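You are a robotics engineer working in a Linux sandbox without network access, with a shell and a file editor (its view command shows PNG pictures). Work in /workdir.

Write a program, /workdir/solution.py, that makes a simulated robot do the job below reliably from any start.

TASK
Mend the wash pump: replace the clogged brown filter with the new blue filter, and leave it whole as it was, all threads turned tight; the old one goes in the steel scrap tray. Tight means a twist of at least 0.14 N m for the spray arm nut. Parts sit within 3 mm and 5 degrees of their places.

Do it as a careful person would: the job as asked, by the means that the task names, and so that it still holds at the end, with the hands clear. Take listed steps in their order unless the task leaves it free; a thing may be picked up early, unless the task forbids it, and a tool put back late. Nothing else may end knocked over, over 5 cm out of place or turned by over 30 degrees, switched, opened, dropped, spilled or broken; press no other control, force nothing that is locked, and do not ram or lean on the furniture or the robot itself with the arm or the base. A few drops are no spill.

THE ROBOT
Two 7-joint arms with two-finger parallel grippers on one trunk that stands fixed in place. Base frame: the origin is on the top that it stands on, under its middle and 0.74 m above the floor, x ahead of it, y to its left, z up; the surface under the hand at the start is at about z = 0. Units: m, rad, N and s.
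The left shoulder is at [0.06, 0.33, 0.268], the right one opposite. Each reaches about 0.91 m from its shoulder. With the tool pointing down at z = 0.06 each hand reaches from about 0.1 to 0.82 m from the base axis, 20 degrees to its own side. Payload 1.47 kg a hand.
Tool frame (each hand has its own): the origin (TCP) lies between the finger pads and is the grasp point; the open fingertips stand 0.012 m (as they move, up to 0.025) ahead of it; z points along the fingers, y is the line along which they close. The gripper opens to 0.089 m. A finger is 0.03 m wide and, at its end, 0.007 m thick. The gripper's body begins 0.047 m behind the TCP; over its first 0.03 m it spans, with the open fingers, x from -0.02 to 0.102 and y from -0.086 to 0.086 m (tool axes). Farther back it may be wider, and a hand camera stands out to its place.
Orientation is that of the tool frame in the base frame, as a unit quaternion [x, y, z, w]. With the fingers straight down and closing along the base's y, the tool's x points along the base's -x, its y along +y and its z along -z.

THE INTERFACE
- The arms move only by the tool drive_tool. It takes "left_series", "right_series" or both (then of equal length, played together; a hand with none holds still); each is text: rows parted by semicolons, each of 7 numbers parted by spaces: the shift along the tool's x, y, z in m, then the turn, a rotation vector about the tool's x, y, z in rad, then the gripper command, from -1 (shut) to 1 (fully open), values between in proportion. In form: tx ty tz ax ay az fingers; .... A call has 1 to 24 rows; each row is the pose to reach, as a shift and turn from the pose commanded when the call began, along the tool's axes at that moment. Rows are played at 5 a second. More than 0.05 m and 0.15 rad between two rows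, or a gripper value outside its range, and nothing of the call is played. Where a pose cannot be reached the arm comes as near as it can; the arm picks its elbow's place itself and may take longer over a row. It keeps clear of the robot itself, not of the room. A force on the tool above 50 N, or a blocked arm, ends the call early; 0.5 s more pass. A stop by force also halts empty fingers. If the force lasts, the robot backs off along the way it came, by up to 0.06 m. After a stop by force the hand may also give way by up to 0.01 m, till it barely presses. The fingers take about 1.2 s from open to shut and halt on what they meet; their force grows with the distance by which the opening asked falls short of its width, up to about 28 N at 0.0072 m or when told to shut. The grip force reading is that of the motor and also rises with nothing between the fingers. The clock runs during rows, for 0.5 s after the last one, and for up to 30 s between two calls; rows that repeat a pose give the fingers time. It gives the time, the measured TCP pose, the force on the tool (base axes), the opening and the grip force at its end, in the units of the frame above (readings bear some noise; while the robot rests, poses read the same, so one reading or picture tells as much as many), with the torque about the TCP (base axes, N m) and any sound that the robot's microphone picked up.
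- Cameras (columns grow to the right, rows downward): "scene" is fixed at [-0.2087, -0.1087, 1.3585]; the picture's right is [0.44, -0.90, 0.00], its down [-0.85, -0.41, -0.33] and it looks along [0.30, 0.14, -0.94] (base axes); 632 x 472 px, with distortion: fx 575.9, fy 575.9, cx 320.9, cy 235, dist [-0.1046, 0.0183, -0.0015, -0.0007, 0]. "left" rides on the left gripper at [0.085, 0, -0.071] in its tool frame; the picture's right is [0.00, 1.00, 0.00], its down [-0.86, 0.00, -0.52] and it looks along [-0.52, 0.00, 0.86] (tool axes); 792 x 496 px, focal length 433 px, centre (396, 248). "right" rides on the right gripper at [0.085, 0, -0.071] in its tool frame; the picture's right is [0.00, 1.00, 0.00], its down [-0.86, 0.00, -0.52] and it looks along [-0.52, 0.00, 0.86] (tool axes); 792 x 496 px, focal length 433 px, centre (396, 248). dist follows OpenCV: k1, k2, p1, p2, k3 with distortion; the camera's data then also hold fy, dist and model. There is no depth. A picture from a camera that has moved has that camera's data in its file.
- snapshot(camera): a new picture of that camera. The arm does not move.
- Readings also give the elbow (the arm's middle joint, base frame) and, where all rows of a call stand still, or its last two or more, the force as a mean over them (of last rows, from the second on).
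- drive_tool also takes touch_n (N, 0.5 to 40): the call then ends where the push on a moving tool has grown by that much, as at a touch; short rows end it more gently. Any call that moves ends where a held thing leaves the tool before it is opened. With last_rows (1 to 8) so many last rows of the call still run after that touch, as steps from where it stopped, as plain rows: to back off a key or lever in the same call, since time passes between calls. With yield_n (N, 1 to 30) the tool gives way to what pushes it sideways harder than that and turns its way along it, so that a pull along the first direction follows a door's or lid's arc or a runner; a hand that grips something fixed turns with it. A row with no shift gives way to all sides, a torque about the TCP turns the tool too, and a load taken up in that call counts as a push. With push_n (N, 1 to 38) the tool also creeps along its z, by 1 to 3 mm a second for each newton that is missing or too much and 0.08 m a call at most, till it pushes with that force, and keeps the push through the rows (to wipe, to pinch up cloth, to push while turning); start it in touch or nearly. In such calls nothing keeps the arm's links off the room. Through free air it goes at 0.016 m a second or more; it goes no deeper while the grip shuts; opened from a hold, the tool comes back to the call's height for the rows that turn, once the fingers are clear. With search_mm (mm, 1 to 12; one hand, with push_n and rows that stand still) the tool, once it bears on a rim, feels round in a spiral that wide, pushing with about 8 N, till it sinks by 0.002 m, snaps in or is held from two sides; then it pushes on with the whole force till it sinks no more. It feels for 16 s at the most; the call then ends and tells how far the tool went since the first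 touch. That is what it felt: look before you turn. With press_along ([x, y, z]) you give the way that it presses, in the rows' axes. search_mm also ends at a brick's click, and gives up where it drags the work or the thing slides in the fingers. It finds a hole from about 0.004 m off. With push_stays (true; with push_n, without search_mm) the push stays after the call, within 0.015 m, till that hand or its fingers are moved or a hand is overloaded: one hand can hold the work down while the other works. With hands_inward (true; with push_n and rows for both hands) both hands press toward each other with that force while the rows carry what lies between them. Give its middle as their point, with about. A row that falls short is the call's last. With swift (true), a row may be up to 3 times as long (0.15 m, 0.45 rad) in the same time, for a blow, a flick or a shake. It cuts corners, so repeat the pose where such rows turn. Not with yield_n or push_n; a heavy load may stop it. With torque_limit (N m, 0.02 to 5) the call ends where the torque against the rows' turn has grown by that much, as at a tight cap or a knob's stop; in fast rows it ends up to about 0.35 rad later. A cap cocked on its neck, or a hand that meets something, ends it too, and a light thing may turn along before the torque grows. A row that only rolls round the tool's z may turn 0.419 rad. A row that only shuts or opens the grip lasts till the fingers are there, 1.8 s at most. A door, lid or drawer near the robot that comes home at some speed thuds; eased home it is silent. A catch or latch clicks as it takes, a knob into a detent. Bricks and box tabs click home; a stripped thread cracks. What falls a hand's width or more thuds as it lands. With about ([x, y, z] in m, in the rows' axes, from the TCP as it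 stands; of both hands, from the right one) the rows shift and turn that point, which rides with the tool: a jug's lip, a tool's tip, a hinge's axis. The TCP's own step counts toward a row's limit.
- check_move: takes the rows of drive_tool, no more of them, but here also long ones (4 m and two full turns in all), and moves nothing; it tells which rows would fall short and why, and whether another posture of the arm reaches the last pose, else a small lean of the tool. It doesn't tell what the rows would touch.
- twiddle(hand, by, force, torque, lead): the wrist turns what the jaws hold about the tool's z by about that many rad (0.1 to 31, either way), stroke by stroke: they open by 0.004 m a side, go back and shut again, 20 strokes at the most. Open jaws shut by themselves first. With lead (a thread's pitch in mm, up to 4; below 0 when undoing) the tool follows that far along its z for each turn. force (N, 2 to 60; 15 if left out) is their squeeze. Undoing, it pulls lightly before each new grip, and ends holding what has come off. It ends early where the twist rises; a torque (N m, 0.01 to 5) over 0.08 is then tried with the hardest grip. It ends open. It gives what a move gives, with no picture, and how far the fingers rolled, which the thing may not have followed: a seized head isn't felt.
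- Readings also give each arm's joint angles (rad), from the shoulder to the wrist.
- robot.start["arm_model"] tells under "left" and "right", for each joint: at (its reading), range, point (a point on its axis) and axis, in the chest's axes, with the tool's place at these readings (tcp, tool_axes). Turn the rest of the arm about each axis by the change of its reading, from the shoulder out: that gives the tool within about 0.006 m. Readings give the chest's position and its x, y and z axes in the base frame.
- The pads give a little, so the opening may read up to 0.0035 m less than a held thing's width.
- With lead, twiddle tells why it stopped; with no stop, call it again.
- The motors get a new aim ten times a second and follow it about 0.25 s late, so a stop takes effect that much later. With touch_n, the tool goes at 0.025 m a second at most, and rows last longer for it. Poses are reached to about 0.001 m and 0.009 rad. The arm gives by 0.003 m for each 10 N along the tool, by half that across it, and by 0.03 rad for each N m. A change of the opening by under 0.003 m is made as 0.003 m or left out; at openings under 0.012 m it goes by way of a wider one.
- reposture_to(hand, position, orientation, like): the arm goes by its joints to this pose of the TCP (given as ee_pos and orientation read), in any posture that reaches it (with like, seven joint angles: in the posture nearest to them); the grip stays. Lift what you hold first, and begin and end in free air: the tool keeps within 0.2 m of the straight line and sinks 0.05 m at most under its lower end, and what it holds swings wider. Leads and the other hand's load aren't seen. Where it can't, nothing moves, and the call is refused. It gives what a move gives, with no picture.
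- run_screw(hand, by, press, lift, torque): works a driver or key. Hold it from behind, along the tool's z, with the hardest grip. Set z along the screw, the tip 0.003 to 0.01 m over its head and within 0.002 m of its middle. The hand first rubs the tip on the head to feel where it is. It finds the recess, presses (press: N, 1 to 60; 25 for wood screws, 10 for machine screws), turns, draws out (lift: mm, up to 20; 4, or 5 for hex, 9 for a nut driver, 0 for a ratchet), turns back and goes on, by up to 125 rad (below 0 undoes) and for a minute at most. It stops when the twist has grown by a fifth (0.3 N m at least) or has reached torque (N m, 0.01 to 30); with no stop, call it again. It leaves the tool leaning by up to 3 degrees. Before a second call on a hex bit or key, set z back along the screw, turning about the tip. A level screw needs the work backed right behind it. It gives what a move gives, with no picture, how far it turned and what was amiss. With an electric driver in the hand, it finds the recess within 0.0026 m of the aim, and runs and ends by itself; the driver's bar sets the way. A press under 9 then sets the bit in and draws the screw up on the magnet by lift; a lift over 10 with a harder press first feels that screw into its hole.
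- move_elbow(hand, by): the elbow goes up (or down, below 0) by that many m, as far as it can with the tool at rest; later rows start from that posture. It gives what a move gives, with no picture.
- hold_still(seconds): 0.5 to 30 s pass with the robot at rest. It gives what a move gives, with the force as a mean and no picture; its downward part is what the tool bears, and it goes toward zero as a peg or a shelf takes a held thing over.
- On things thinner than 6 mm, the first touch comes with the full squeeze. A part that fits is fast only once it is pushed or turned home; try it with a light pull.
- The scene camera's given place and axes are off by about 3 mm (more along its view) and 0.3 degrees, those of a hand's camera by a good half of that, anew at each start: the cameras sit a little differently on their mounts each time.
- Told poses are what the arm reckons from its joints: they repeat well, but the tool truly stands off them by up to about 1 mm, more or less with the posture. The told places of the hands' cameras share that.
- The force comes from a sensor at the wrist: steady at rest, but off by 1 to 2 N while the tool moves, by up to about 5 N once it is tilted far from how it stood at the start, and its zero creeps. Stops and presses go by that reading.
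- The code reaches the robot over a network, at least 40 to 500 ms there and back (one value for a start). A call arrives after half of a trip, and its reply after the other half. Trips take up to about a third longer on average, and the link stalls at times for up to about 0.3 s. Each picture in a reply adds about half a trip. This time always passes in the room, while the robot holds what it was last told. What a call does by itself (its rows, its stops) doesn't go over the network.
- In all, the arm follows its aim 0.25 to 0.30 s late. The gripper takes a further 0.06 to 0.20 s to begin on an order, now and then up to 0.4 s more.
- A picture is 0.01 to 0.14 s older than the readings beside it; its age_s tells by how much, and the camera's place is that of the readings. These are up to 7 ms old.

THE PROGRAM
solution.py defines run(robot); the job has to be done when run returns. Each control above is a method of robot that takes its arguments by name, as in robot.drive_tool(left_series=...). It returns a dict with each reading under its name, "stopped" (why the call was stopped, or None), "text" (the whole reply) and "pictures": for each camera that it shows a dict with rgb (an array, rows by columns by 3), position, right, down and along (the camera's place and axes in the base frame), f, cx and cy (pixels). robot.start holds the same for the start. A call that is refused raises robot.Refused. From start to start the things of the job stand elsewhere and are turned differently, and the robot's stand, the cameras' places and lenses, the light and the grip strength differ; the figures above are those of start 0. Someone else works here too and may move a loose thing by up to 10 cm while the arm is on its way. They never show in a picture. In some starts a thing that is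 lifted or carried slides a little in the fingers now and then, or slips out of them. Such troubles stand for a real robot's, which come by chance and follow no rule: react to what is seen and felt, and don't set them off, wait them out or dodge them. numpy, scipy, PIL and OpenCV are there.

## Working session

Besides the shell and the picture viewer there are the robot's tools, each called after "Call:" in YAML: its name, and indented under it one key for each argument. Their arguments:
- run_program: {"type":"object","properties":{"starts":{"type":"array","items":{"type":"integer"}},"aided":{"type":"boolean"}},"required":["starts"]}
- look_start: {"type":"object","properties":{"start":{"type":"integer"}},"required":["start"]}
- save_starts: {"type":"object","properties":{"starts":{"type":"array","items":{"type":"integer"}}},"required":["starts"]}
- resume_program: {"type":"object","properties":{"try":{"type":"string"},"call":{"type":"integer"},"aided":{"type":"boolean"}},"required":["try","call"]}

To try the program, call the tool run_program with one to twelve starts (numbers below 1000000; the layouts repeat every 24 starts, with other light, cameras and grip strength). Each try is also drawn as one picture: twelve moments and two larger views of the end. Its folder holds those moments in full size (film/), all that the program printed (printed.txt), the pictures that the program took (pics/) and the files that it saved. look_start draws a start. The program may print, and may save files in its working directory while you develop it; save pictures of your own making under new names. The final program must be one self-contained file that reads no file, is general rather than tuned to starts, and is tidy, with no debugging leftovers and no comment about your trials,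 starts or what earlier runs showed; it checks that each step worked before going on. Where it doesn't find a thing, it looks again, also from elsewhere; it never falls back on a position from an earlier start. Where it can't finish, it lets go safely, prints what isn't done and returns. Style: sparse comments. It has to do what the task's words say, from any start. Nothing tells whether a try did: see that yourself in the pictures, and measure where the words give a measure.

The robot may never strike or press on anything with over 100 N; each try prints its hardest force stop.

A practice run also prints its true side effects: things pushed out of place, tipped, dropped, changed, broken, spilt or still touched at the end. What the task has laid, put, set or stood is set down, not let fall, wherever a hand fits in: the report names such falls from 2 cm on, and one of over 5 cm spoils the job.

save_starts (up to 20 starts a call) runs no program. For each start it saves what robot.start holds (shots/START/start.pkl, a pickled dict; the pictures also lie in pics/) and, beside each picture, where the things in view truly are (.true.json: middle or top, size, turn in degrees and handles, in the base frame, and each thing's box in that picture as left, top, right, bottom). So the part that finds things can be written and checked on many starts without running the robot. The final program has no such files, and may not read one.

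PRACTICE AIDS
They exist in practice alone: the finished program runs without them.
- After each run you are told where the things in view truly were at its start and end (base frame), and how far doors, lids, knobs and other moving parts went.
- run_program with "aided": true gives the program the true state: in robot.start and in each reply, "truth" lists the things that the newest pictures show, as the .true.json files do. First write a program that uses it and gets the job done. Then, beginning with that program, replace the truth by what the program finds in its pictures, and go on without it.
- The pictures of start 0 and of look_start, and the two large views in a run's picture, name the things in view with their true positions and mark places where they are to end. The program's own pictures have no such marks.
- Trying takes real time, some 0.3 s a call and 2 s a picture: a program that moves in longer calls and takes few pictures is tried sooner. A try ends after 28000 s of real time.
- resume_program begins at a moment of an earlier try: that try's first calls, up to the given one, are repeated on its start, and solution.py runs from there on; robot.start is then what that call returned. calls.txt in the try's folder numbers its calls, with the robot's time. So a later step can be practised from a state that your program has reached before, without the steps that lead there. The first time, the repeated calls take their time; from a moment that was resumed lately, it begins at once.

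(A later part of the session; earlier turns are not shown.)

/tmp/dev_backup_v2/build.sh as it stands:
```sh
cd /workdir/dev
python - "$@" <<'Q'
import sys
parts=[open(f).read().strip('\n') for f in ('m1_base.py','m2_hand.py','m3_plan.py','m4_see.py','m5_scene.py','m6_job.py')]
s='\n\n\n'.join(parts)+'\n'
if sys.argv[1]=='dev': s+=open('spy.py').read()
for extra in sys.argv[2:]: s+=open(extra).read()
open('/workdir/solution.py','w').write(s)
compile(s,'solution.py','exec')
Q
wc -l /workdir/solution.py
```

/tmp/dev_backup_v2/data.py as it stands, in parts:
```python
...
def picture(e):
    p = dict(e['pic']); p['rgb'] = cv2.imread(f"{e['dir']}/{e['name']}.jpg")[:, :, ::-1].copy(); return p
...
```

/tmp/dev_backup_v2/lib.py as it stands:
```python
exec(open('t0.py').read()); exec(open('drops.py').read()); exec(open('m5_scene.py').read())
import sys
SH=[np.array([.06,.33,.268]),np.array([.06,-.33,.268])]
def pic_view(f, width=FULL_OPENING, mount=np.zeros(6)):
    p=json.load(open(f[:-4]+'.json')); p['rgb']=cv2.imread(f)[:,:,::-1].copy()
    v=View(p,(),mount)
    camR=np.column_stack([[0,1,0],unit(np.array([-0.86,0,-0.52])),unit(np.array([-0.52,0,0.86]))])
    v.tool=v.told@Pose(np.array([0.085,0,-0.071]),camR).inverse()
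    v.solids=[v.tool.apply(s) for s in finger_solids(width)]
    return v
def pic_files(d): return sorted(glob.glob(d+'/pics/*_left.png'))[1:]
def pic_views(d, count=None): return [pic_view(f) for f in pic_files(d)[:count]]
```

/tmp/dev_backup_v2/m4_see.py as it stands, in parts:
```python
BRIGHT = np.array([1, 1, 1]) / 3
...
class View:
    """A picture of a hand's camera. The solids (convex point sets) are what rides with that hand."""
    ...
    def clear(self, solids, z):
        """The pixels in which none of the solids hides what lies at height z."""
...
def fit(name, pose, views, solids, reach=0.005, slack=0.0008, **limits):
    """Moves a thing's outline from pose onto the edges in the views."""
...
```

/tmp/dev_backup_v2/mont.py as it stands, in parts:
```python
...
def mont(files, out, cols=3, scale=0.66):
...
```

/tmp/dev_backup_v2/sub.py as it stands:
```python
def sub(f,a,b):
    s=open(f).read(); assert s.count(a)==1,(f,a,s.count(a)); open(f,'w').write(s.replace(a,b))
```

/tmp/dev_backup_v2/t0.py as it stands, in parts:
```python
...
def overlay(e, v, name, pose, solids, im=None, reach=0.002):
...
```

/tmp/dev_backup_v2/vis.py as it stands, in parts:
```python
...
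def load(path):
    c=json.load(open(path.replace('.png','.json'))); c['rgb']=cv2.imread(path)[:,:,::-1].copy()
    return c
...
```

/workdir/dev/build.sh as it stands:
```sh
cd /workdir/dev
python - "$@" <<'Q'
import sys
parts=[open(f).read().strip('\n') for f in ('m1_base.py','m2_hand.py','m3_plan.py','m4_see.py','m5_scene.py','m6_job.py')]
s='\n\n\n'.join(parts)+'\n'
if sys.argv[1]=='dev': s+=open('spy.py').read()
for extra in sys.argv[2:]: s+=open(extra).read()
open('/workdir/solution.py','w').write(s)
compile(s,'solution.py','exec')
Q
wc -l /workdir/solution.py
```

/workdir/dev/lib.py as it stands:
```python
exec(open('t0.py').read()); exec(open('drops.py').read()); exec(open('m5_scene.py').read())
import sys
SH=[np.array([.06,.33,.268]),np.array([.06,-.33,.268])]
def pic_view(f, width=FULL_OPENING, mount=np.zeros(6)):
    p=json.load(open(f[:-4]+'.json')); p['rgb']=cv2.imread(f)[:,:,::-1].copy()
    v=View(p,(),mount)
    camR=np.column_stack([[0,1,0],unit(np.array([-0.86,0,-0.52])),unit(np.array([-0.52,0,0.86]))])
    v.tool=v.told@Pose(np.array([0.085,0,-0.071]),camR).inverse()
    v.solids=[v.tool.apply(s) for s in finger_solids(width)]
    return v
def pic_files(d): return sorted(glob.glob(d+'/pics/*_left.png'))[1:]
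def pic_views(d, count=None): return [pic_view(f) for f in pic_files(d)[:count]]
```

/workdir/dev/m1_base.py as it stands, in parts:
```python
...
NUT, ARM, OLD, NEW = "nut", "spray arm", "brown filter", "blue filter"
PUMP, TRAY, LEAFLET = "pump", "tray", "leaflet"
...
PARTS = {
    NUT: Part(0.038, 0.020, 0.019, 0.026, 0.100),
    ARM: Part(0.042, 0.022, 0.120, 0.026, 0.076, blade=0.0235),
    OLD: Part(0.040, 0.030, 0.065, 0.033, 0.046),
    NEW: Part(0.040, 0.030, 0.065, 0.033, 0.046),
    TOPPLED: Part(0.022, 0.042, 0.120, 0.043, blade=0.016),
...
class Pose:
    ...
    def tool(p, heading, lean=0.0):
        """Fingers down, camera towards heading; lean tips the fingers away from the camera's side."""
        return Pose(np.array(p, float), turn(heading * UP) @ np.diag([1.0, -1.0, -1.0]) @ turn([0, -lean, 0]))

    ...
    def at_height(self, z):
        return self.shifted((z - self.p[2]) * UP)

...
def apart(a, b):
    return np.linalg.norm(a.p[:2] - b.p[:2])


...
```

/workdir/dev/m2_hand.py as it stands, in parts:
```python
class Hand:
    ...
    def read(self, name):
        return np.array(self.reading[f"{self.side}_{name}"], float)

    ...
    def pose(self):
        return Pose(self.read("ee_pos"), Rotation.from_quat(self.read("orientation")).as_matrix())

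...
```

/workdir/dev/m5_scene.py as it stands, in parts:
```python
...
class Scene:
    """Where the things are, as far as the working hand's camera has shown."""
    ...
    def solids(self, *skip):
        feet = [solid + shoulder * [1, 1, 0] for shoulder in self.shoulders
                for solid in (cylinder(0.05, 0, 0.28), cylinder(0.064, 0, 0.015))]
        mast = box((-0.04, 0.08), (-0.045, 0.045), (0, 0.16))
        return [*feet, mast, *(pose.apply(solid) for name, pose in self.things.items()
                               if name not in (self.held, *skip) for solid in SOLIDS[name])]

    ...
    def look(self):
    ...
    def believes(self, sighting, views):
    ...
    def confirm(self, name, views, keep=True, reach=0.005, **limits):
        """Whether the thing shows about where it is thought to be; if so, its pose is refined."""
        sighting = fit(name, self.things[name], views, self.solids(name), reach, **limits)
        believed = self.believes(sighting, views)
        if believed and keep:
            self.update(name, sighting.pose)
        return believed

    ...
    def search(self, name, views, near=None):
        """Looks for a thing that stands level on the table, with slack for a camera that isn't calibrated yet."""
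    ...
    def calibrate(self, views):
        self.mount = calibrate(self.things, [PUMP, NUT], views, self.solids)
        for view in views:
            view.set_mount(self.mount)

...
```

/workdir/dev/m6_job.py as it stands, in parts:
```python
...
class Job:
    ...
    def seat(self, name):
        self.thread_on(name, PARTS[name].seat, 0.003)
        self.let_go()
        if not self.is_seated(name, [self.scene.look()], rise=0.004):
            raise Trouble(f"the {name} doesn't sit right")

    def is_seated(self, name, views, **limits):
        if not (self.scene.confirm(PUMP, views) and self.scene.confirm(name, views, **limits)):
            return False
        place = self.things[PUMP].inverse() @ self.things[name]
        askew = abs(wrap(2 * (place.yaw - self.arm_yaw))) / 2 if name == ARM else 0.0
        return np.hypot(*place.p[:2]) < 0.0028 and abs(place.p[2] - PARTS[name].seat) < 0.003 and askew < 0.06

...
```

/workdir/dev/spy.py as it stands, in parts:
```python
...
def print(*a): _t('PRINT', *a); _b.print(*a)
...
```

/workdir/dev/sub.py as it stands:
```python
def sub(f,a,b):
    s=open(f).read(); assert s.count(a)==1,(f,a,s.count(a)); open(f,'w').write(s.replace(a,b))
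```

```bash
cd /workdir/dev; python - <<'E'
exec(open('lib.py').read())
np.set_printoptions(precision=3)
for f in pic_files('../runs/036_start148'):
    v=pic_view(f); print(f[-12:-9],v.tool.p,end=' | ')
E
```

```text
007 [0.234 0.598 0.36 ] | 010 [0.425 0.443 0.36 ] | 014 [0.402 0.165 0.361] | 017 [ 0.27  -0.081  0.36 ] | 021 [0.173 0.152 0.259] | 025 [0.174 0.151 0.2  ] | 029 [0.173 0.151 0.199] | 033 [0.173 0.151 0.2  ] | 037 [0.174 0.149 0.215] | 043 [0.174 0.15  0.17 ] | 049 [0.173 0.15  0.126] | 056 [0.173 0.15  0.127] | 068 [0.173 0.148 0.126] | 078 [0.174 0.149 0.127] | 086 [0.173 0.15  0.129] | 097 [0.173 0.149 0.129] | 107 [0.173 0.149 0.132] | 118 [0.174 0.15  0.132] | 126 [0.173 0.15  0.134] | 137 [0.173 0.149 0.135] | 145 [0.174 0.15  0.153] | 148 [0.341 0.02  0.05 ] | 154 [0.341 0.02  0.107] | 157 [0.174 0.149 0.191] | 163 [0.173 0.151 0.147] | 165 [0.173 0.15  0.101] | 168 [0.173 0.15  0.153] | 172 [ 0.36  -0.071  0.048] | 177 [ 0.36  -0.07   0.106] | 180 [0.172 0.148 0.168] | 185 [0.173 0.148 0.123] | 190 [0.172 0.149 0.079] | 194 [0.172 0.149 0.161] | 197 [ 0.203 -0.161  0.075] | 206 [ 0.203 -0.163  0.118] | 210 [0.155 0.542 0.122] | 216 [0.153 0.542 0.077] | 221 [0.153 0.542 0.033] | 225 [0.224 0.534 0.33 ] | 229 [0.1   0.588 0.328] | 232 [0.154 0.542 0.21 ] | 236 [0.155 0.543 0.21 ] | 239 [0.155 0.542 0.209] | 243 [0.154 0.543 0.122] | 249 [0.154 0.543 0.063] | 253 [0.173 0.15  0.158] | 261 [0.171 0.149 0.158] | 265 [0.131 0.079 0.329] | 269 [0.253 0.153 0.329] | 272 [0.174 0.148 0.249] | 275 [0.173 0.148 0.249] | 279 [0.173 0.147 0.25 ] | 282 [0.174 0.148 0.172] | 284 [0.173 0.147 0.127] | 290 [0.172 0.148 0.082] | 293 [0.173 0.148 0.161] | 296 [0.173 0.149 0.162] | 303 [0.173 0.149 0.162] | 307 [0.132 0.079 0.329] | 310 [0.254 0.155 0.33 ] | 313 [0.174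 0.148 0.25 ] | 317 [0.174 0.148 0.249] | 320 [0.174 0.148 0.25 ] | 323 [0.175 0.147 0.171] | 329 [0.174 0.148 0.126] | 334 [0.173 0.149 0.082] | 337 [0.173 0.149 0.161] | 340 [0.172 0.149 0.161] | 349 [0.172 0.148 0.162] | 353 [0.132 0.08  0.329] | 356 [0.254 0.154 0.329] | 359 [0.173 0.148 0.25 ] | 363 [0.174 0.147 0.249] | 366 [0.174 0.148 0.249] | 369 [0.174 0.148 0.172] | 375 [0.173 0.148 0.127] | 380 [0.173 0.148 0.081] | 383 [0.173 0.148 0.159] | 386 [0.172 0.148 0.161] | 393 [0.173 0.148 0.161] | 398 [0.132 0.079 0.33 ] | 401 [0.254 0.154 0.33 ] | 404 [0.174 0.147 0.25 ] | 407 [0.173 0.148 0.249] | 410 [0.174 0.148 0.25 ] | 414 [0.174 0.148 0.172] | 416 [0.173 0.147 0.127] | 420 [0.174 0.148 0.082] | 423 [0.173 0.148 0.161] | 426 [0.173 0.149 0.16 ] | 434 [0.173 0.148 0.162] | 439 [0.132 0.079 0.329] | 442 [0.255 0.155 0.329] | 445 [0.174 0.148 0.25 ] | 448 [0.174 0.148 0.25 ] | 451 [0.174 0.148 0.25 ] | 455 [0.174 0.148 0.172] | 460 [0.174 0.148 0.127] | 465 [0.174 0.149 0.082] | 468 [0.174 0.149 0.161] | 471 [0.173 0.147 0.162] | 479 [0.172 0.147 0.162] | 484 [0.131 0.079 0.33 ] | 487 [0.253 0.154 0.329] | 490 [0.174 0.148 0.25 ] | 493 [0.173 0.148 0.25 ] | 496 [0.173 0.147 0.25 ] | 500 [0.174 0.147 0.172] | 505 [0.173 0.148 0.126] | 510 [0.173 0.148 0.081] | 513 [0.174 0.148 0.16 ] | 516 [0.173 0.148 0.16 ] | 522 [0.172 0.148 0.161] | 
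```

```bash
cd /workdir/dev; cat > t30.py <<'E'
exec(open('lib.py').read()); from mont import mont
np.set_printoptions(precision=1)
def calibrated(d):
    F=pic_files(d); V=[pic_view(f) for f in F[:8]]
    sc=Scene(None,None,SH)
    sc.search(LEAFLET,V[:4]); sc.search(PUMP,V[:4])
    for n in (OLD,ARM,NUT): sc.things[n]=sc.things[PUMP].at_height(PARTS[n].seat)
    sc.calibrate(V[4:8]); sc.confirm(PUMP,V[4:8])
    return sc,V
if __name__=='__main__':
    d='../runs/036_start148'; sc,V=calibrated(d)
    print('mount',sc.mount*1000,'pump',sc.things[PUMP].p*1000)
    pump=sc.things[PUMP]; ims=[]
    for k in (261,303,349,393,434,479,522):
        f=f'{d}/pics/{k}_left.png'; v=pic_view(f,0.058,sc.mount)
        sc.things.clear(); sc.things[PUMP]=pump; sc.things[NEW]=pump.at_height(0.046)
        a=fit(PUMP,pump,[v],sc.solids(PUMP)); b=fit(NEW,sc.things[NEW],[v],sc.solids(NEW),rise=0.004); c=fit(NEW,sc.things[NEW],[v],sc.solids(NEW))
        print(k,'pump',a.pose.p*1000,'%.2f'%a.support,sc.believes(a,[v]),'| new',b.pose.p*1000,'%.2f'%b.support,sc.believes(b,[v]),'| level',c.pose.p*1000,'%.2f'%c.support)
        if k in (261,303):
            im=cv2.imread(f)
            for n,s in ((PUMP,a),(NEW,b)): overlay(None,v,n,s.pose,sc.solids(n),im)
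            ims.append(im)
    mont(ims+[f'{d}/pics/{k}_left.png' for k in ('029','221')],'/tmp/o.png',2,1.0)
E
python t30.py
```

```text
mount [ 0.9  0.1 -0.5  1.4  1.3  0.5] pump [172.9 149.6   0. ]
261 pump [171.6 149.9   0. ] 0.89 True | new [171.9 148.1  49.9] 0.85 True | level [171.6 148.8  46. ] 0.57
303 pump [171.7 150.1   0. ] 0.86 True | new [172.7 148.2  50.4] 0.84 True | level [172.4 149.1  46. ] 0.55
349 pump [171.6 150.1   0. ] 0.86 True | new [172.3 148.   50.4] 0.83 True | level [172.  148.9  46. ] 0.56
393 pump [171.7 150.1   0. ] 0.86 True | new [172.6 148.   50.2] 0.84 True | level [172.3 148.9  46. ] 0.56
434 pump [171.8 150.1   0. ] 0.84 True | new [173.  148.3  50.3] 0.90 True | level [172.7 149.1  46. ] 0.56
479 pump [171.5 150.    0. ] 0.83 True | new [172.1 147.8  50.4] 0.85 True | level [171.7 148.7  46. ] 0.57
522 pump [171.7 150.    0. ] 0.85 True | new [172.2 147.8  50.3] 0.84 True | level [171.9 148.7  46. ] 0.55
```

View /tmp/o.png

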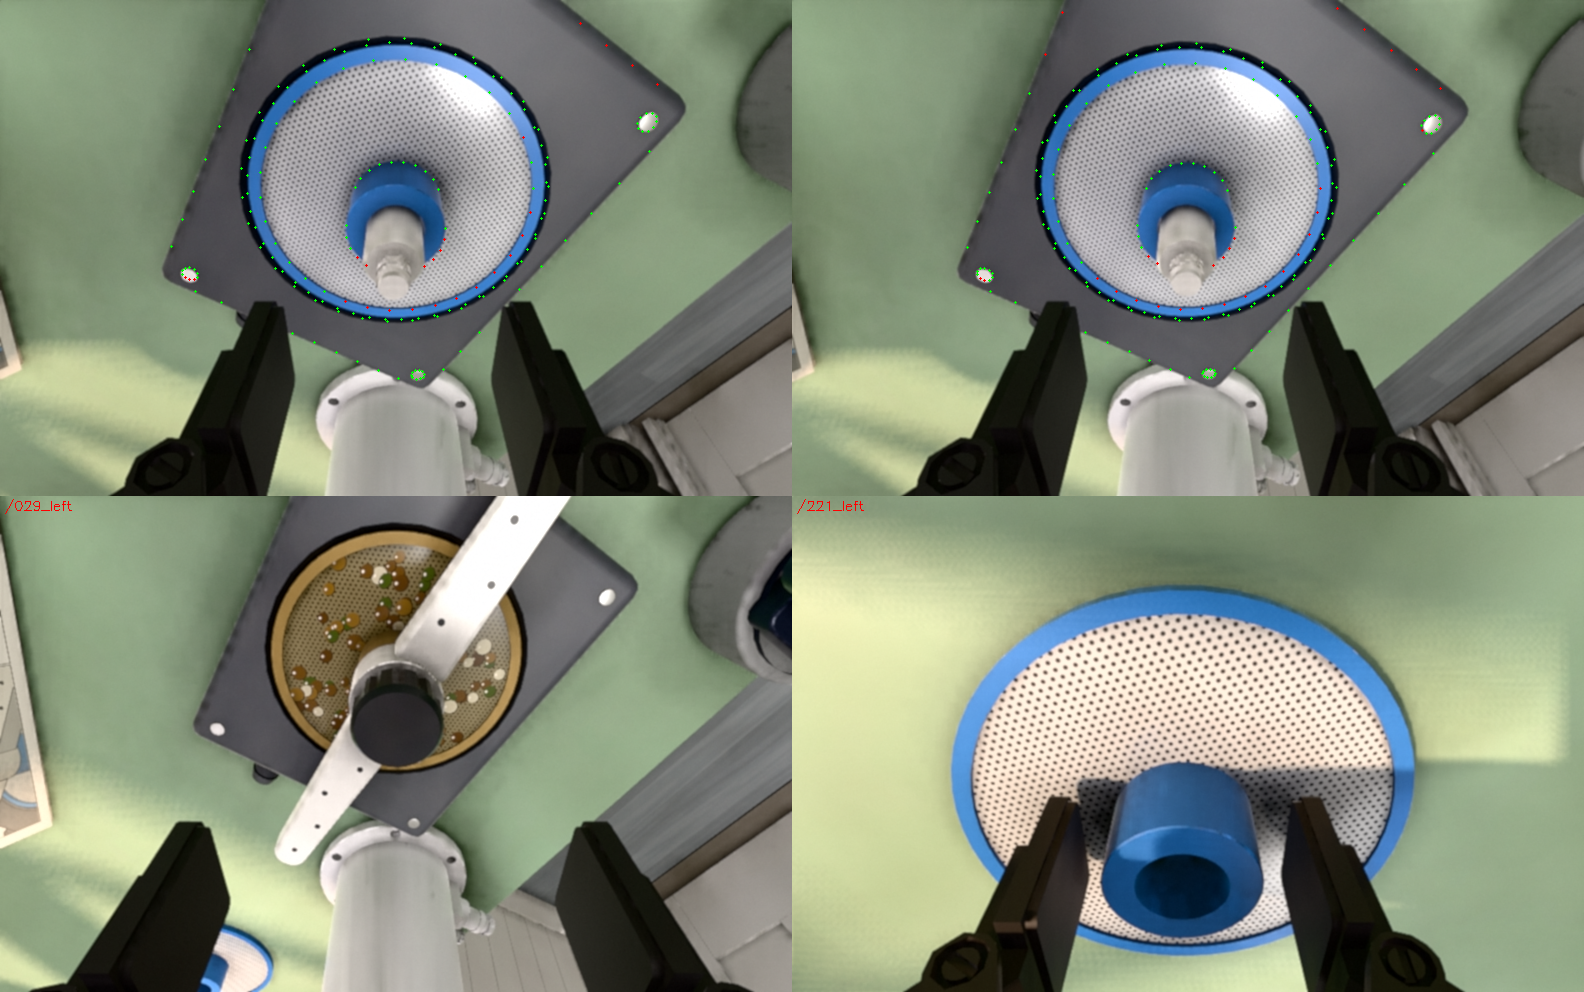

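```bash
cd /workdir/dev; python - <<'E'
import json,glob,collections
C=collections.Counter()
for f in glob.glob('../runs/*/pics/000_left.json')+glob.glob('../shots/*/pics/*left.json'):
    j=json.load(open(f)); C[tuple(sorted(j)),j['f'],j['cx'],j['cy']]+=1
for k,v in C.items(): print(v,k)
print(open('../runs/036_start148/pics/261_left.json').read())
E
cat > t31.py <<'E'
exec(open('t30.py').read().split("if __name__")[0])
def sharp(v):
    g=v.image@BRIGHT; gx,gy=np.gradient(g); m=np.hypot(gx,gy); return np.percentile(m,99.7)
for d in sorted(glob.glob('../runs/03[46]_start*')):
    sc,V=calibrated(d); pump=sc.things[PUMP]
    # the look after the blue filter is let go
    F=pic_files(d); pick=None
    for f in F[36:]:
        v=pic_view(f,0.058,sc.mount)
        if apart(v.tool,pump)<0.012 and 0.152<v.tool.p[2]<0.166:
            sc.things.clear(); sc.things[PUMP]=pump; sc.things[NEW]=pump.at_height(0.046)
            b=fit(NEW,sc.things[NEW],[v],sc.solids(NEW),rise=0.004)
            if b.support>0.6 and sc.believes(b,[v]): pick=f; break
    if not pick: print(d[-3:],'none'); continue
    a=fit(PUMP,pump,[v],sc.solids(PUMP)); a2=fit(PUMP,pump,[v],sc.solids(PUMP),rise=0.004)
    print(d[-3:],'sharp %.2f'%sharp(v),'mount',sc.mount*1000,'pump',(pump.p[:2]-[.17,.15])*1000,'here',(a.pose.p[:2]-[.17,.15])*1000,'free z %.1f'%(a2.pose.p[2]*1000),'new z %.1f'%(b.pose.p[2]*1000-46),'off %.1f'%(apart(a.pose,b.pose)*1000),flush=True)
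E
python t31.py
```

```text
185 (('age_s', 'along', 'cx', 'cy', 'down', 'f', 'position', 'right'), 433.0, 396.0, 248.0)
{"position": [0.2152, 0.0763, 0.2286], "right": [-0.8527, -0.5223, -0.0091], "down": [-0.4501, 0.7256, 0.5204], "along": [-0.2652, 0.4479, -0.8538], "f": 433.0, "cx": 396.0, "cy": 248.0, "age_s": 0.031}
134 sharp 0.51 mount [-0.5  1.3 -0.9 -1.6 -0.6 -0.2] pump [0.5 0.3] here [0.3 0.9] free z 0.5 new z 1.6 off 0.6
135 sharp 0.48 mount [ 0.7  0.1 -0.6  1.3  1.   0.4] pump [ 0.8 -0.6] here [0.5 0. ] free z 0.8 new z 1.6 off 0.5
136 sharp 0.46 mount [-0.1  0.6 -0.8 -1.6 -1.2 -0.6] pump [ 0.3 -1.1] here [ 0.1 -0.6] free z 0.6 new z 1.6 off 1.2
137 sharp 0.47 mount [-1.  -0.1 -5.9 -0.4 -0.6  0. ] pump [ 0.4 -1.2] here [ 0.2 -0.7] free z 0.2 new z 1.5 off 0.3
138 sharp 0.42 mount [-0.2 -0.4  0.   3.6  0.6  0.4] pump [-0.2  1. ] here [-0.4  2.6] free z 0.7 new z 2.0 off 0.8
139 sharp 0.39 mount [ 0.   2.4 -3.  -1.5 -0.1 -0. ] pump [ 0.7 -0.2] here [0.6 0. ] free z 0.7 new z 2.5 off 1.5
140 sharp 0.51 mount [ 0.9 -1.3  0.3  1.5  1.6  0.6] pump [-0.6  0.2] here [-0.9  0.9] free z 0.7 new z 1.7 off 1.4
141 sharp 0.40 mount [-1.5  2.  -1.3 -0.1 -1.   0. ] pump [-0.4  0.2] here [-0.5  0.6] free z 0.7 new z 3.0 off 1.5
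142 sharp 0.43 mount [ 1.3  0.2 -4.6  0.9  1.7  0.5] pump [ 1.5 -0.1] here [1.2 0.6] free z 0.2 new z 1.8 off 1.1
143 sharp 0.49 mount [-0.3 -0.9 -2.1  1.4  0.1  0.2] pump [-0.2  0.9] here [-0.2  2.1] free z 0.6 new z 1.4 off 0.4
144 sharp 0.54 mount [-0.3  0.5 -4.3 -0.9  1.2  0.8] pump [-0.5  1.9] here [-0.5  2.4] free z 0.2 new z 1.6 off 0.9
145 sharp 0.54 mount [ 0.7 -0.3  0.7  1.5  1.6  0.7] pump [-0.4  0.3] here [-0.6  1.4] free z 0.5 new z 0.7 off 1.4
146 sharp 0.54 mount [-0.9  0.5  3.1 -1.8  0.   0.4] pump [ 1.4 -0.2] here [1.3 0.2] free z 0.5 new z 1.6 off 0.8
147 sharp 0.54 mount [-1.   0.1 -1.4 -1.8  0.1  0.4] pump [-0.3  0.7] here [-0.7  1.9] free z 0.6 new z 1.2 off 0.6
148 sharp 0.40 mount [ 0.9  0.1 -0.5  1.4  1.3  0.5] pump [ 2.9 -0.4] here [ 1.6 -0.1] free z 0.9 new z 3.9 off 1.9
149 sharp 0.56 mount [ 0.3  1.3 -1.9 -0.6  0.7  0.3] pump [-0.6 -1.3] here [-1.  -0.9] free z 0.2 new z 0.4 off 1.1
150 sharp 0.49 mount [ 0.5  0.1 -1.5 -1.3  0.3 -0. ] pump [0.4 0.4] here [0.6 1.5] free z 0.6 new z 1.8 off 0.9
151 sharp 0.48 mount [-0.3  0.4 -1.   0.7  0.6  0.5] pump [1.1 0.1] here [1.4 3. ] free z 0.4 new z 1.5 off 0.5
152 sharp 0.49 mount [-0.3  1.6 -1.4 -1.   0.4  0.4] pump [1.2 0.1] here [1.3 1.2] free z 0.6 new z 1.1 off 1.2
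153 sharp 0.50 mount [ 1.8  0.2 -2.6  2.2  3.   1.1] pump [-0.4  0.3] here [-0.6  0.1] free z 0.5 new z 2.0 off 1.2
154 sharp 0.48 mount [-0.9  0.1 -0.5  0.1 -1.1 -0.3] pump [ 1.  -0.4] here [0.4 0.4] free z 0.5 new z 1.5 off 0.6
155 sharp 0.56 mount [-1.2  0.4 -1.3 -0.3 -0.3  0.3] pump [0.  0.7] here [-0.4  0.9] free z 0.2 new z 0.5 off 0.4
156 sharp 0.46 mount [-0.2  0.1  0.7  0.2  0.4  0.4] pump [ 1.3 -0.7] here [ 1.  -0.1] free z 0.8 new z 1.9 off 1.7
157 sharp 0.44 mount [ 0.3  0.2 -3.1  1.   0.4  0.1] pump [-0.  0.] here [-0.4  0.5] free z 0.4 new z 2.6 off 1.3
```

```bash
cd /workdir/dev; cat > ed9.py <<'E'
from sub import sub
sub('m6_job.py','''        if not self.is_seated(name, [self.scene.look()], rise=0.004):''','''        if not self.is_seated(name, [self.scene.look()]):''')
sub('m6_job.py','''    def is_seated(self, name, views, **limits):
        if not (self.scene.confirm(PUMP, views) and self.scene.confirm(name, views, **limits)):
''','''    def is_seated(self, name, views):
        """Whether the part lies level round the post. Blur makes it look higher, so the exact height is left to feel."""
        if not (self.scene.confirm(PUMP, views) and self.scene.confirm(name, views, rise=0.004)):
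''')
sub('m6_job.py','''< 0.0028 and abs(place.p[2] - PARTS[name].seat) < 0.003 and''','''< 0.005 and abs(place.p[2] - PARTS[name].seat) < 0.01 and''')
E
python ed9.py; awk 'length>120' m6_job.py
cat > blur.py <<'E'


_View_init = View.__init__
_rng = np.random.default_rng()
_look = dict(gain=_rng.choice([0.65, 1.35]), cast=1 + _rng.choice([-0.08, 0.08]) * np.array([1, 0, -1]) + _rng.choice([-0.04, 0.04]) * np.array([0, 1, 0]))
def _degraded(s, picture, *a):
    rgb = cv2.GaussianBlur(picture['rgb'].astype(np.float32), (0, 0), 1.0) * _look['gain'] * _look['cast']
    rgb = np.clip(rgb + _rng.normal(0, 3, rgb.shape), 0, 255).astype(np.uint8)
    if not _look.get('told'): _look['told'] = 1; print('degraded', _look)
    _View_init(s, {**picture, 'rgb': rgb}, *a)
View.__init__ = _degraded
E
bash build.sh dev blur.py; awk '{d=$2-p; p=$2; if (d>12) print $1,$2,$4,d}' ../runs/036_start151/calls.txt
```

```text
        """Whether the part lies level round the post. Blur makes it look higher, so the exact height is left to feel."""
1539 /workdir/solution.py
```

Call:
run_program:
  starts: [148,141,139,157,138,142,132,102]
  aided: true

```text
start 148: the program ran to its end; ended at 529 s after 318 calls; force stops 0; side effects: none; picture: runs/037_start148/film.png
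truly, at the start (base frame, m): blue filter middle [0.151, 0.542, 0.015], turned 107.0 degrees; white spray arm middle [0.17, 0.15, 0.087], turned -90.0 degrees; spray arm nut middle [0.17, 0.15, 0.11], turned -90.0 degrees; clogged brown filter middle [0.17, 0.15, 0.061], turned -90.0 degrees; pump scrap top [0.2, -0.16, 0.004], turned -90.0 degrees; leaflet middle [0.475, 0.251, 0.133], turned -73.0 degrees; wash pump middle [0.17, 0.141, 0.057], turned -90.0 degrees; steel scrap tray middle [0.2, -0.16, 0.011], turned -90.0 degrees
truly, at the end (base frame, m): blue filter middle [0.171, 0.15, 0.061], turned -18.0 degrees; white spray arm middle [0.17, 0.15, 0.087], turned -90.0 degrees; spray arm nut middle [0.17, 0.151, 0.11], turned -76.0 degrees; clogged brown filter middle [0.202, -0.161, 0.019], turned -106.0 degrees; pump scrap top [0.2, -0.16, 0.004], turned -90.0 degrees; wash pump middle [0.17, 0.142, 0.057], turned -90.0 degrees; leaflet middle [0.475, 0.251, 0.133], turned -73.0 degrees; steel scrap tray middle [0.2, -0.16, 0.011], turned -90.0 degrees
degraded {'gain': np.float64(0.65), 'cast': array([1.08, 1.04, 0.92]), 'told': 1}
The pump has its new filter, the nut is tight and the old filter is in the tray.

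start 141: the program ran to its end; ended at 428 s after 322 calls; force stops 0; side effects: none; picture: runs/037_start141/film.png
truly, at the start (base frame, m): blue filter middle [0.294, 0.394, 0.015], turned 69.0 degrees; white spray arm middle [0.17, 0.15, 0.087], turned -90.0 degrees; spray arm nut middle [0.17, 0.15, 0.11], turned -90.0 degrees; clogged brown filter middle [0.17, 0.15, 0.061], turned -90.0 degrees; pump scrap top [0.2, -0.16, 0.004], turned -90.0 degrees; leaflet middle [0.52, 0.093, 0.133], turned -86.0 degrees; wash pump middle [0.17, 0.141, 0.057], turned -90.0 degrees; steel scrap tray middle [0.2, -0.16, 0.011], turned -90.0 degrees
truly, at the end (base frame, m): blue filter middle [0.17, 0.15, 0.061], turned -5.0 degrees; white spray arm middle [0.171, 0.15, 0.087], turned -90.0 degrees; spray arm nut middle [0.17, 0.15, 0.11], turned -72.0 degrees; clogged brown filter middle [0.2, -0.162, 0.019], turned -105.0 degrees; pump scrap top [0.2, -0.16, 0.004], turned -90.0 degrees; wash pump middle [0.17, 0.142, 0.057], turned -90.0 degrees; leaflet middle [0.52, 0.093, 0.133], turned -86.0 degrees; steel scrap tray middle [0.2, -0.16, 0.011], turned -90.0 degrees
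degraded {'gain': np.float64(1.35), 'cast': array([1.08, 1.04, 0.92]), 'told': 1}
The pump has its new filter, the nut is tight and the old filter is in the tray.

start 139: the program ran to its end; ended at 547 s after 319 calls; force stops 0; side effects: none; picture: runs/037_start139/film.png
truly, at the start (base frame, m): blue filter middle [0.205, 0.473, 0.015], turned -125.0 degrees; white spray arm middle [0.17, 0.15, 0.087], turned -90.0 degrees; spray arm nut middle [0.17, 0.15, 0.11], turned -90.0 degrees; clogged brown filter middle [0.17, 0.15, 0.061], turned -90.0 degrees; pump scrap top [0.2, -0.16, 0.004], turned -90.0 degrees; leaflet middle [0.534, 0.093, 0.133], turned -87.0 degrees; wash pump middle [0.17, 0.141, 0.057], turned -90.0 degrees; steel scrap tray middle [0.2, -0.16, 0.011], turned -90.0 degrees
truly, at the end (base frame, m): blue filter middle [0.17, 0.149, 0.061], turned 133.0 degrees; white spray arm middle [0.17, 0.149, 0.087], turned -90.0 degrees; spray arm nut middle [0.17, 0.15, 0.11], turned -59.0 degrees; clogged brown filter middle [0.202, -0.162, 0.019], turned -106.0 degrees; pump scrap top [0.2, -0.16, 0.004], turned -90.0 degrees; wash pump middle [0.17, 0.142, 0.057], turned -90.0 degrees; leaflet middle [0.534, 0.093, 0.133], turned -87.0 degrees; steel scrap tray middle [0.2, -0.16, 0.011], turned -90.0 degrees
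degraded {'gain': np.float64(0.65), 'cast': array([0.92, 1.04, 1.08]), 'told': 1}
The pump has its new filter, the nut is tight and the old filter is in the tray.

start 157: the program ran to its end; ended at 476 s after 319 calls; force stops 0; side effects: none; picture: runs/037_start157/film.png
truly, at the start (base frame, m): blue filter middle [0.318, 0.453, 0.015], turned 163.0 degrees; white spray arm middle [0.17, 0.15, 0.087], turned -90.0 degrees; spray arm nut middle [0.17, 0.15, 0.11], turned -90.0 degrees; clogged brown filter middle [0.17, 0.15, 0.061], turned -90.0 degrees; pump scrap top [0.2, -0.16, 0.004], turned -90.0 degrees; leaflet middle [0.541, 0.148, 0.133], turned -93.0 degrees; wash pump middle [0.17, 0.141, 0.057], turned -90.0 degrees; steel scrap tray middle [0.2, -0.16, 0.011], turned -90.0 degrees
truly, at the end (base frame, m): blue filter middle [0.17, 0.15, 0.061], turned 78.0 degrees; white spray arm middle [0.17, 0.15, 0.087], turned -90.0 degrees; spray arm nut middle [0.17, 0.15, 0.11], turned -45.0 degrees; clogged brown filter middle [0.201, -0.161, 0.019], turned -106.0 degrees; pump scrap top [0.2, -0.16, 0.004], turned -90.0 degrees; wash pump middle [0.17, 0.142, 0.057], turned -90.0 degrees; steel scrap tray middle [0.2, -0.16, 0.011], turned -90.0 degrees; leaflet middle [0.541, 0.148, 0.133], turned -93.0 degrees
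degraded {'gain': np.float64(1.35), 'cast': array([0.92, 1.04, 1.08]), 'told': 1}
The pump has its new filter, the nut is tight and the old filter is in the tray.

start 138: the program ran to its end; ended at 501 s after 333 calls; force stops 0; side effects: none; picture: runs/037_start138/film.png
truly, at the start (base frame, m): blue filter middle [0.3, 0.419, 0.015], turned 8.0 degrees; white spray arm middle [0.17, 0.15, 0.087], turned -90.0 degrees; spray arm nut middle [0.17, 0.15, 0.11], turned -90.0 degrees; clogged brown filter middle [0.17, 0.15, 0.061], turned -90.0 degrees; pump scrap top [0.2, -0.16, 0.004], turned -90.0 degrees; leaflet middle [0.45, 0.06, 0.133], turned -96.0 degrees; wash pump middle [0.17, 0.141, 0.057], turned -90.0 degrees; steel scrap tray middle [0.2, -0.16, 0.011], turned -90.0 degrees
truly, at the end (base frame, m): blue filter middle [0.169, 0.15, 0.061], turned -71.0 degrees; white spray arm middle [0.17, 0.15, 0.087], turned -90.0 degrees; spray arm nut middle [0.17, 0.15, 0.11], turned -74.0 degrees; clogged brown filter middle [0.2, -0.161, 0.019], turned -105.0 degrees; pump scrap top [0.2, -0.16, 0.004], turned -90.0 degrees; wash pump middle [0.17, 0.142, 0.057], turned -90.0 degrees; leaflet middle [0.45, 0.06, 0.133], turned -96.0 degrees; steel scrap tray middle [0.2, -0.16, 0.011], turned -90.0 degrees
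degraded {'gain': np.float64(0.65), 'cast': array([0.92, 0.96, 1.08]), 'told': 1}
The pump has its new filter, the nut is tight and the old filter is in the tray.

start 142: the program ran to its end; ended at 565 s after 324 calls; force stops 0; side effects: none; picture: runs/037_start142/film.png
truly, at the start (base frame, m): white spray arm middle [0.17, 0.15, 0.087], turned -90.0 degrees; spray arm nut middle [0.17, 0.15, 0.11], turned -90.0 degrees; clogged brown filter middle [0.17, 0.15, 0.061], turned -90.0 degrees; pump scrap top [0.2, -0.16, 0.004], turned -90.0 degrees; leaflet middle [0.436, 0.254, 0.133], turned -77.0 degrees; wash pump middle [0.17, 0.141, 0.057], turned -90.0 degrees; steel scrap tray middle [0.2, -0.16, 0.011], turned -90.0 degrees
truly, at the end (base frame, m): blue filter middle [0.171, 0.151, 0.061], turned 107.0 degrees; white spray arm middle [0.171, 0.151, 0.087], turned -90.0 degrees; spray arm nut middle [0.171, 0.151, 0.11], turned 158.0 degrees; clogged brown filter middle [0.2, -0.162, 0.019], turned -107.0 degrees; pump scrap top [0.2, -0.16, 0.004], turned -90.0 degrees; wash pump middle [0.171, 0.142, 0.057], turned -90.0 degrees; leaflet middle [0.436, 0.254, 0.133], turned -77.0 degrees; steel scrap tray middle [0.2, -0.16, 0.011], turned -90.0 degrees
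degraded {'gain': np.float64(1.35), 'cast': array([1.08, 1.04, 0.92]), 'told': 1}
The pump has its new filter, the nut is tight and the old filter is in the tray.

start 132: the program ran to its end; ended at 479 s after 329 calls; force stops 0; side effects: none; picture: runs/037_start132/film.png
truly, at the start (base frame, m): blue filter middle [0.216, 0.391, 0.015], turned 18.0 degrees; white spray arm middle [0.17, 0.15, 0.087], turned -90.0 degrees; spray arm nut middle [0.17, 0.15, 0.11], turned -90.0 degrees; clogged brown filter middle [0.17, 0.15, 0.061], turned -90.0 degrees; pump scrap top [0.2, -0.16, 0.004], turned -90.0 degrees; leaflet middle [0.509, 0.074, 0.133], turned -91.0 degrees; wash pump middle [0.17, 0.141, 0.057], turned -90.0 degrees; steel scrap tray middle [0.2, -0.16, 0.011], turned -90.0 degrees
truly, at the end (base frame, m): blue filter middle [0.169, 0.15, 0.061], turned -62.0 degrees; white spray arm middle [0.17, 0.149, 0.087], turned -90.0 degrees; spray arm nut middle [0.17, 0.15, 0.11], turned -76.0 degrees; clogged brown filter middle [0.201, -0.161, 0.019], turned -105.0 degrees; pump scrap top [0.2, -0.16, 0.004], turned -90.0 degrees; wash pump middle [0.17, 0.141, 0.057], turned -90.0 degrees; leaflet middle [0.509, 0.074, 0.133], turned -91.0 degrees; steel scrap tray middle [0.2, -0.16, 0.011], turned -90.0 degrees
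degraded {'gain': np.float64(0.65), 'cast': array([0.92, 1.04, 1.08]), 'told': 1}
The pump has its new filter, the nut is tight and the old filter is in the tray.

start 102: the program ran to its end; ended at 475 s after 340 calls; force stops 0; side effects: none; picture: runs/037_start102/film.png
truly, at the start (base frame, m): blue filter middle [0.231, 0.382, 0.015], turned -83.0 degrees; white spray arm middle [0.17, 0.15, 0.087], turned -90.0 degrees; spray arm nut middle [0.17, 0.15, 0.11], turned -90.0 degrees; clogged brown filter middle [0.17, 0.15, 0.061], turned -90.0 degrees; pump scrap top [0.2, -0.16, 0.004], turned -90.0 degrees; leaflet middle [0.475, 0.122, 0.133], turned -102.0 degrees; wash pump middle [0.17, 0.141, 0.057], turned -90.0 degrees; steel scrap tray middle [0.2, -0.16, 0.011], turned -90.0 degrees
truly, at the end (base frame, m): blue filter middle [0.169, 0.149, 0.061], turned -158.0 degrees; white spray arm middle [0.169, 0.15, 0.087], turned -90.0 degrees; spray arm nut middle [0.17, 0.15, 0.11], turned -72.0 degrees; clogged brown filter middle [0.2, -0.161, 0.019], turned -105.0 degrees; pump scrap top [0.2, -0.16, 0.004], turned -90.0 degrees; wash pump middle [0.17, 0.141, 0.057], turned -90.0 degrees; leaflet middle [0.475, 0.122, 0.133], turned -102.0 degrees; steel scrap tray middle [0.2, -0.16, 0.011], turned -90.0 degrees
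degraded {'gain': np.float64(1.35), 'cast': array([1.08, 0.96, 0.92]), 'told': 1}
found again spray arm [0.3252 0.5026 0.    ] err [-0.8 -0.4  0. ] yaw 0.6 tilt 0.0/0 up
The pump has its new filter, the nut is tight and the old filter is in the tray.
```

```bash
cd /workdir/dev; ls; cat build.sh; grep -n "is_seated" -A14 m6_job.py | head -60; wc -l m*.py
```

```text
aided.py
base0.py
blur.py
build.sh
cal.pkl
data.py
drop1.py
drop2.py
drops.py
e1.py
e2.py
e3.py
e4.py
e5.py
e6.py
e7.py
e8.py
ed1.py
ed2.py
ed3.py
ed4.py
ed5.py
ed6.py
ed7.py
ed8.py
ed9.py
exp1.py
keep
kin.py
lib.py
m1_base.py
m2_hand.py
m3_plan.py
m4_see.py
m5_scene.py
m6_job.py
miss.py
mkres.py
mont.py
mounts.pkl
o1.txt
o2.txt
o3.txt
plan.py
res.py
spy.py
sub.py
t0.py
t1.py
t10.py
t11.py
t12.py
t13.py
t14.py
t15.py
t16.py
t17.py
t18.py
t19.py
t2.py
t20.py
t21.py
t22.py
t23.py
t24.py
t25.py
t26.py
t27.py
t28.py
t29.py
t3.py
t30.py
t31.py
t4.py
t5.py
t6.py
t7.py
t8.py
t9.py
vis.py
cd /workdir/dev
python - "$@" <<'Q'
import sys
parts=[open(f).read().strip('\n') for f in ('m1_base.py','m2_hand.py','m3_plan.py','m4_see.py','m5_scene.py','m6_job.py')]
s='\n\n\n'.join(parts)+'\n'
if sys.argv[1]=='dev': s+=open('spy.py').read()
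for extra in sys.argv[2:]: s+=open(extra).read()
open('/workdir/solution.py','w').write(s)
compile(s,'solution.py','exec')
Q
wc -l /workdir/solution.py
480:        if not self.is_seated(name, [self.scene.look()]):
481-            raise Trouble(f"the {name} doesn't sit right")
482-
483:    def is_seated(self, name, views):
484-        """Whether the part lies level round the post. Blur makes it look higher, so the exact height is left to feel."""
485-        if not (self.scene.confirm(PUMP, views) and self.scene.confirm(name, views, rise=0.004)):
486-            return False
487-        place = self.things[PUMP].inverse() @ self.things[name]
488-        askew = abs(wrap(2 * (place.yaw - self.arm_yaw))) / 2 if name == ARM else 0.0
489-        return np.hypot(*place.p[:2]) < 0.005 and abs(place.p[2] - PARTS[name].seat) < 0.01 and askew < 0.06
490-
491-    # The nut
492-
493-    def regrip(self, roll):
494-        """Opens, turns the wrist back, centres it on the stud and grips the nut again."""
495-        hand = self.hand
496-        hand.set_opening(0.052)
497-        hand.roll(hand.polar(hand.pose)[2] - roll)
--
573:        if not self.is_seated(NEW, views):
574-            raise Trouble("the blue filter isn't seen in its place")
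575-        arm = fit(ARM, self.things[ARM], views, scene.solids(ARM), level=1e-5)
576-        if abs(wrap(2 * (arm.pose.yaw - self.things[PUMP].yaw - self.arm_yaw))) / 2 > np.radians(5):
577-            raise Trouble("the spray arm has turned")
578-
579-    def withdraw(self):
580-        """Sets down what is held and takes the open hand up."""
581-        hand = self.hand
582-        with suppress(Trouble, self.robot.Refused):
583-            if self.scene.held:
584-                self.lay_down()
585-        with suppress(Trouble, self.robot.Refused):
586-            if self.scene.held:
587-                hand.feel_to(hand.pose.at_height(0.02), 4)
  123 m1_base.py
  114 m2_hand.py
  147 m3_plan.py
  267 m4_see.py
  190 m5_scene.py
  614 m6_job.py
   11 miss.py
   18 mkres.py
   12 mont.py
 1496 total
```

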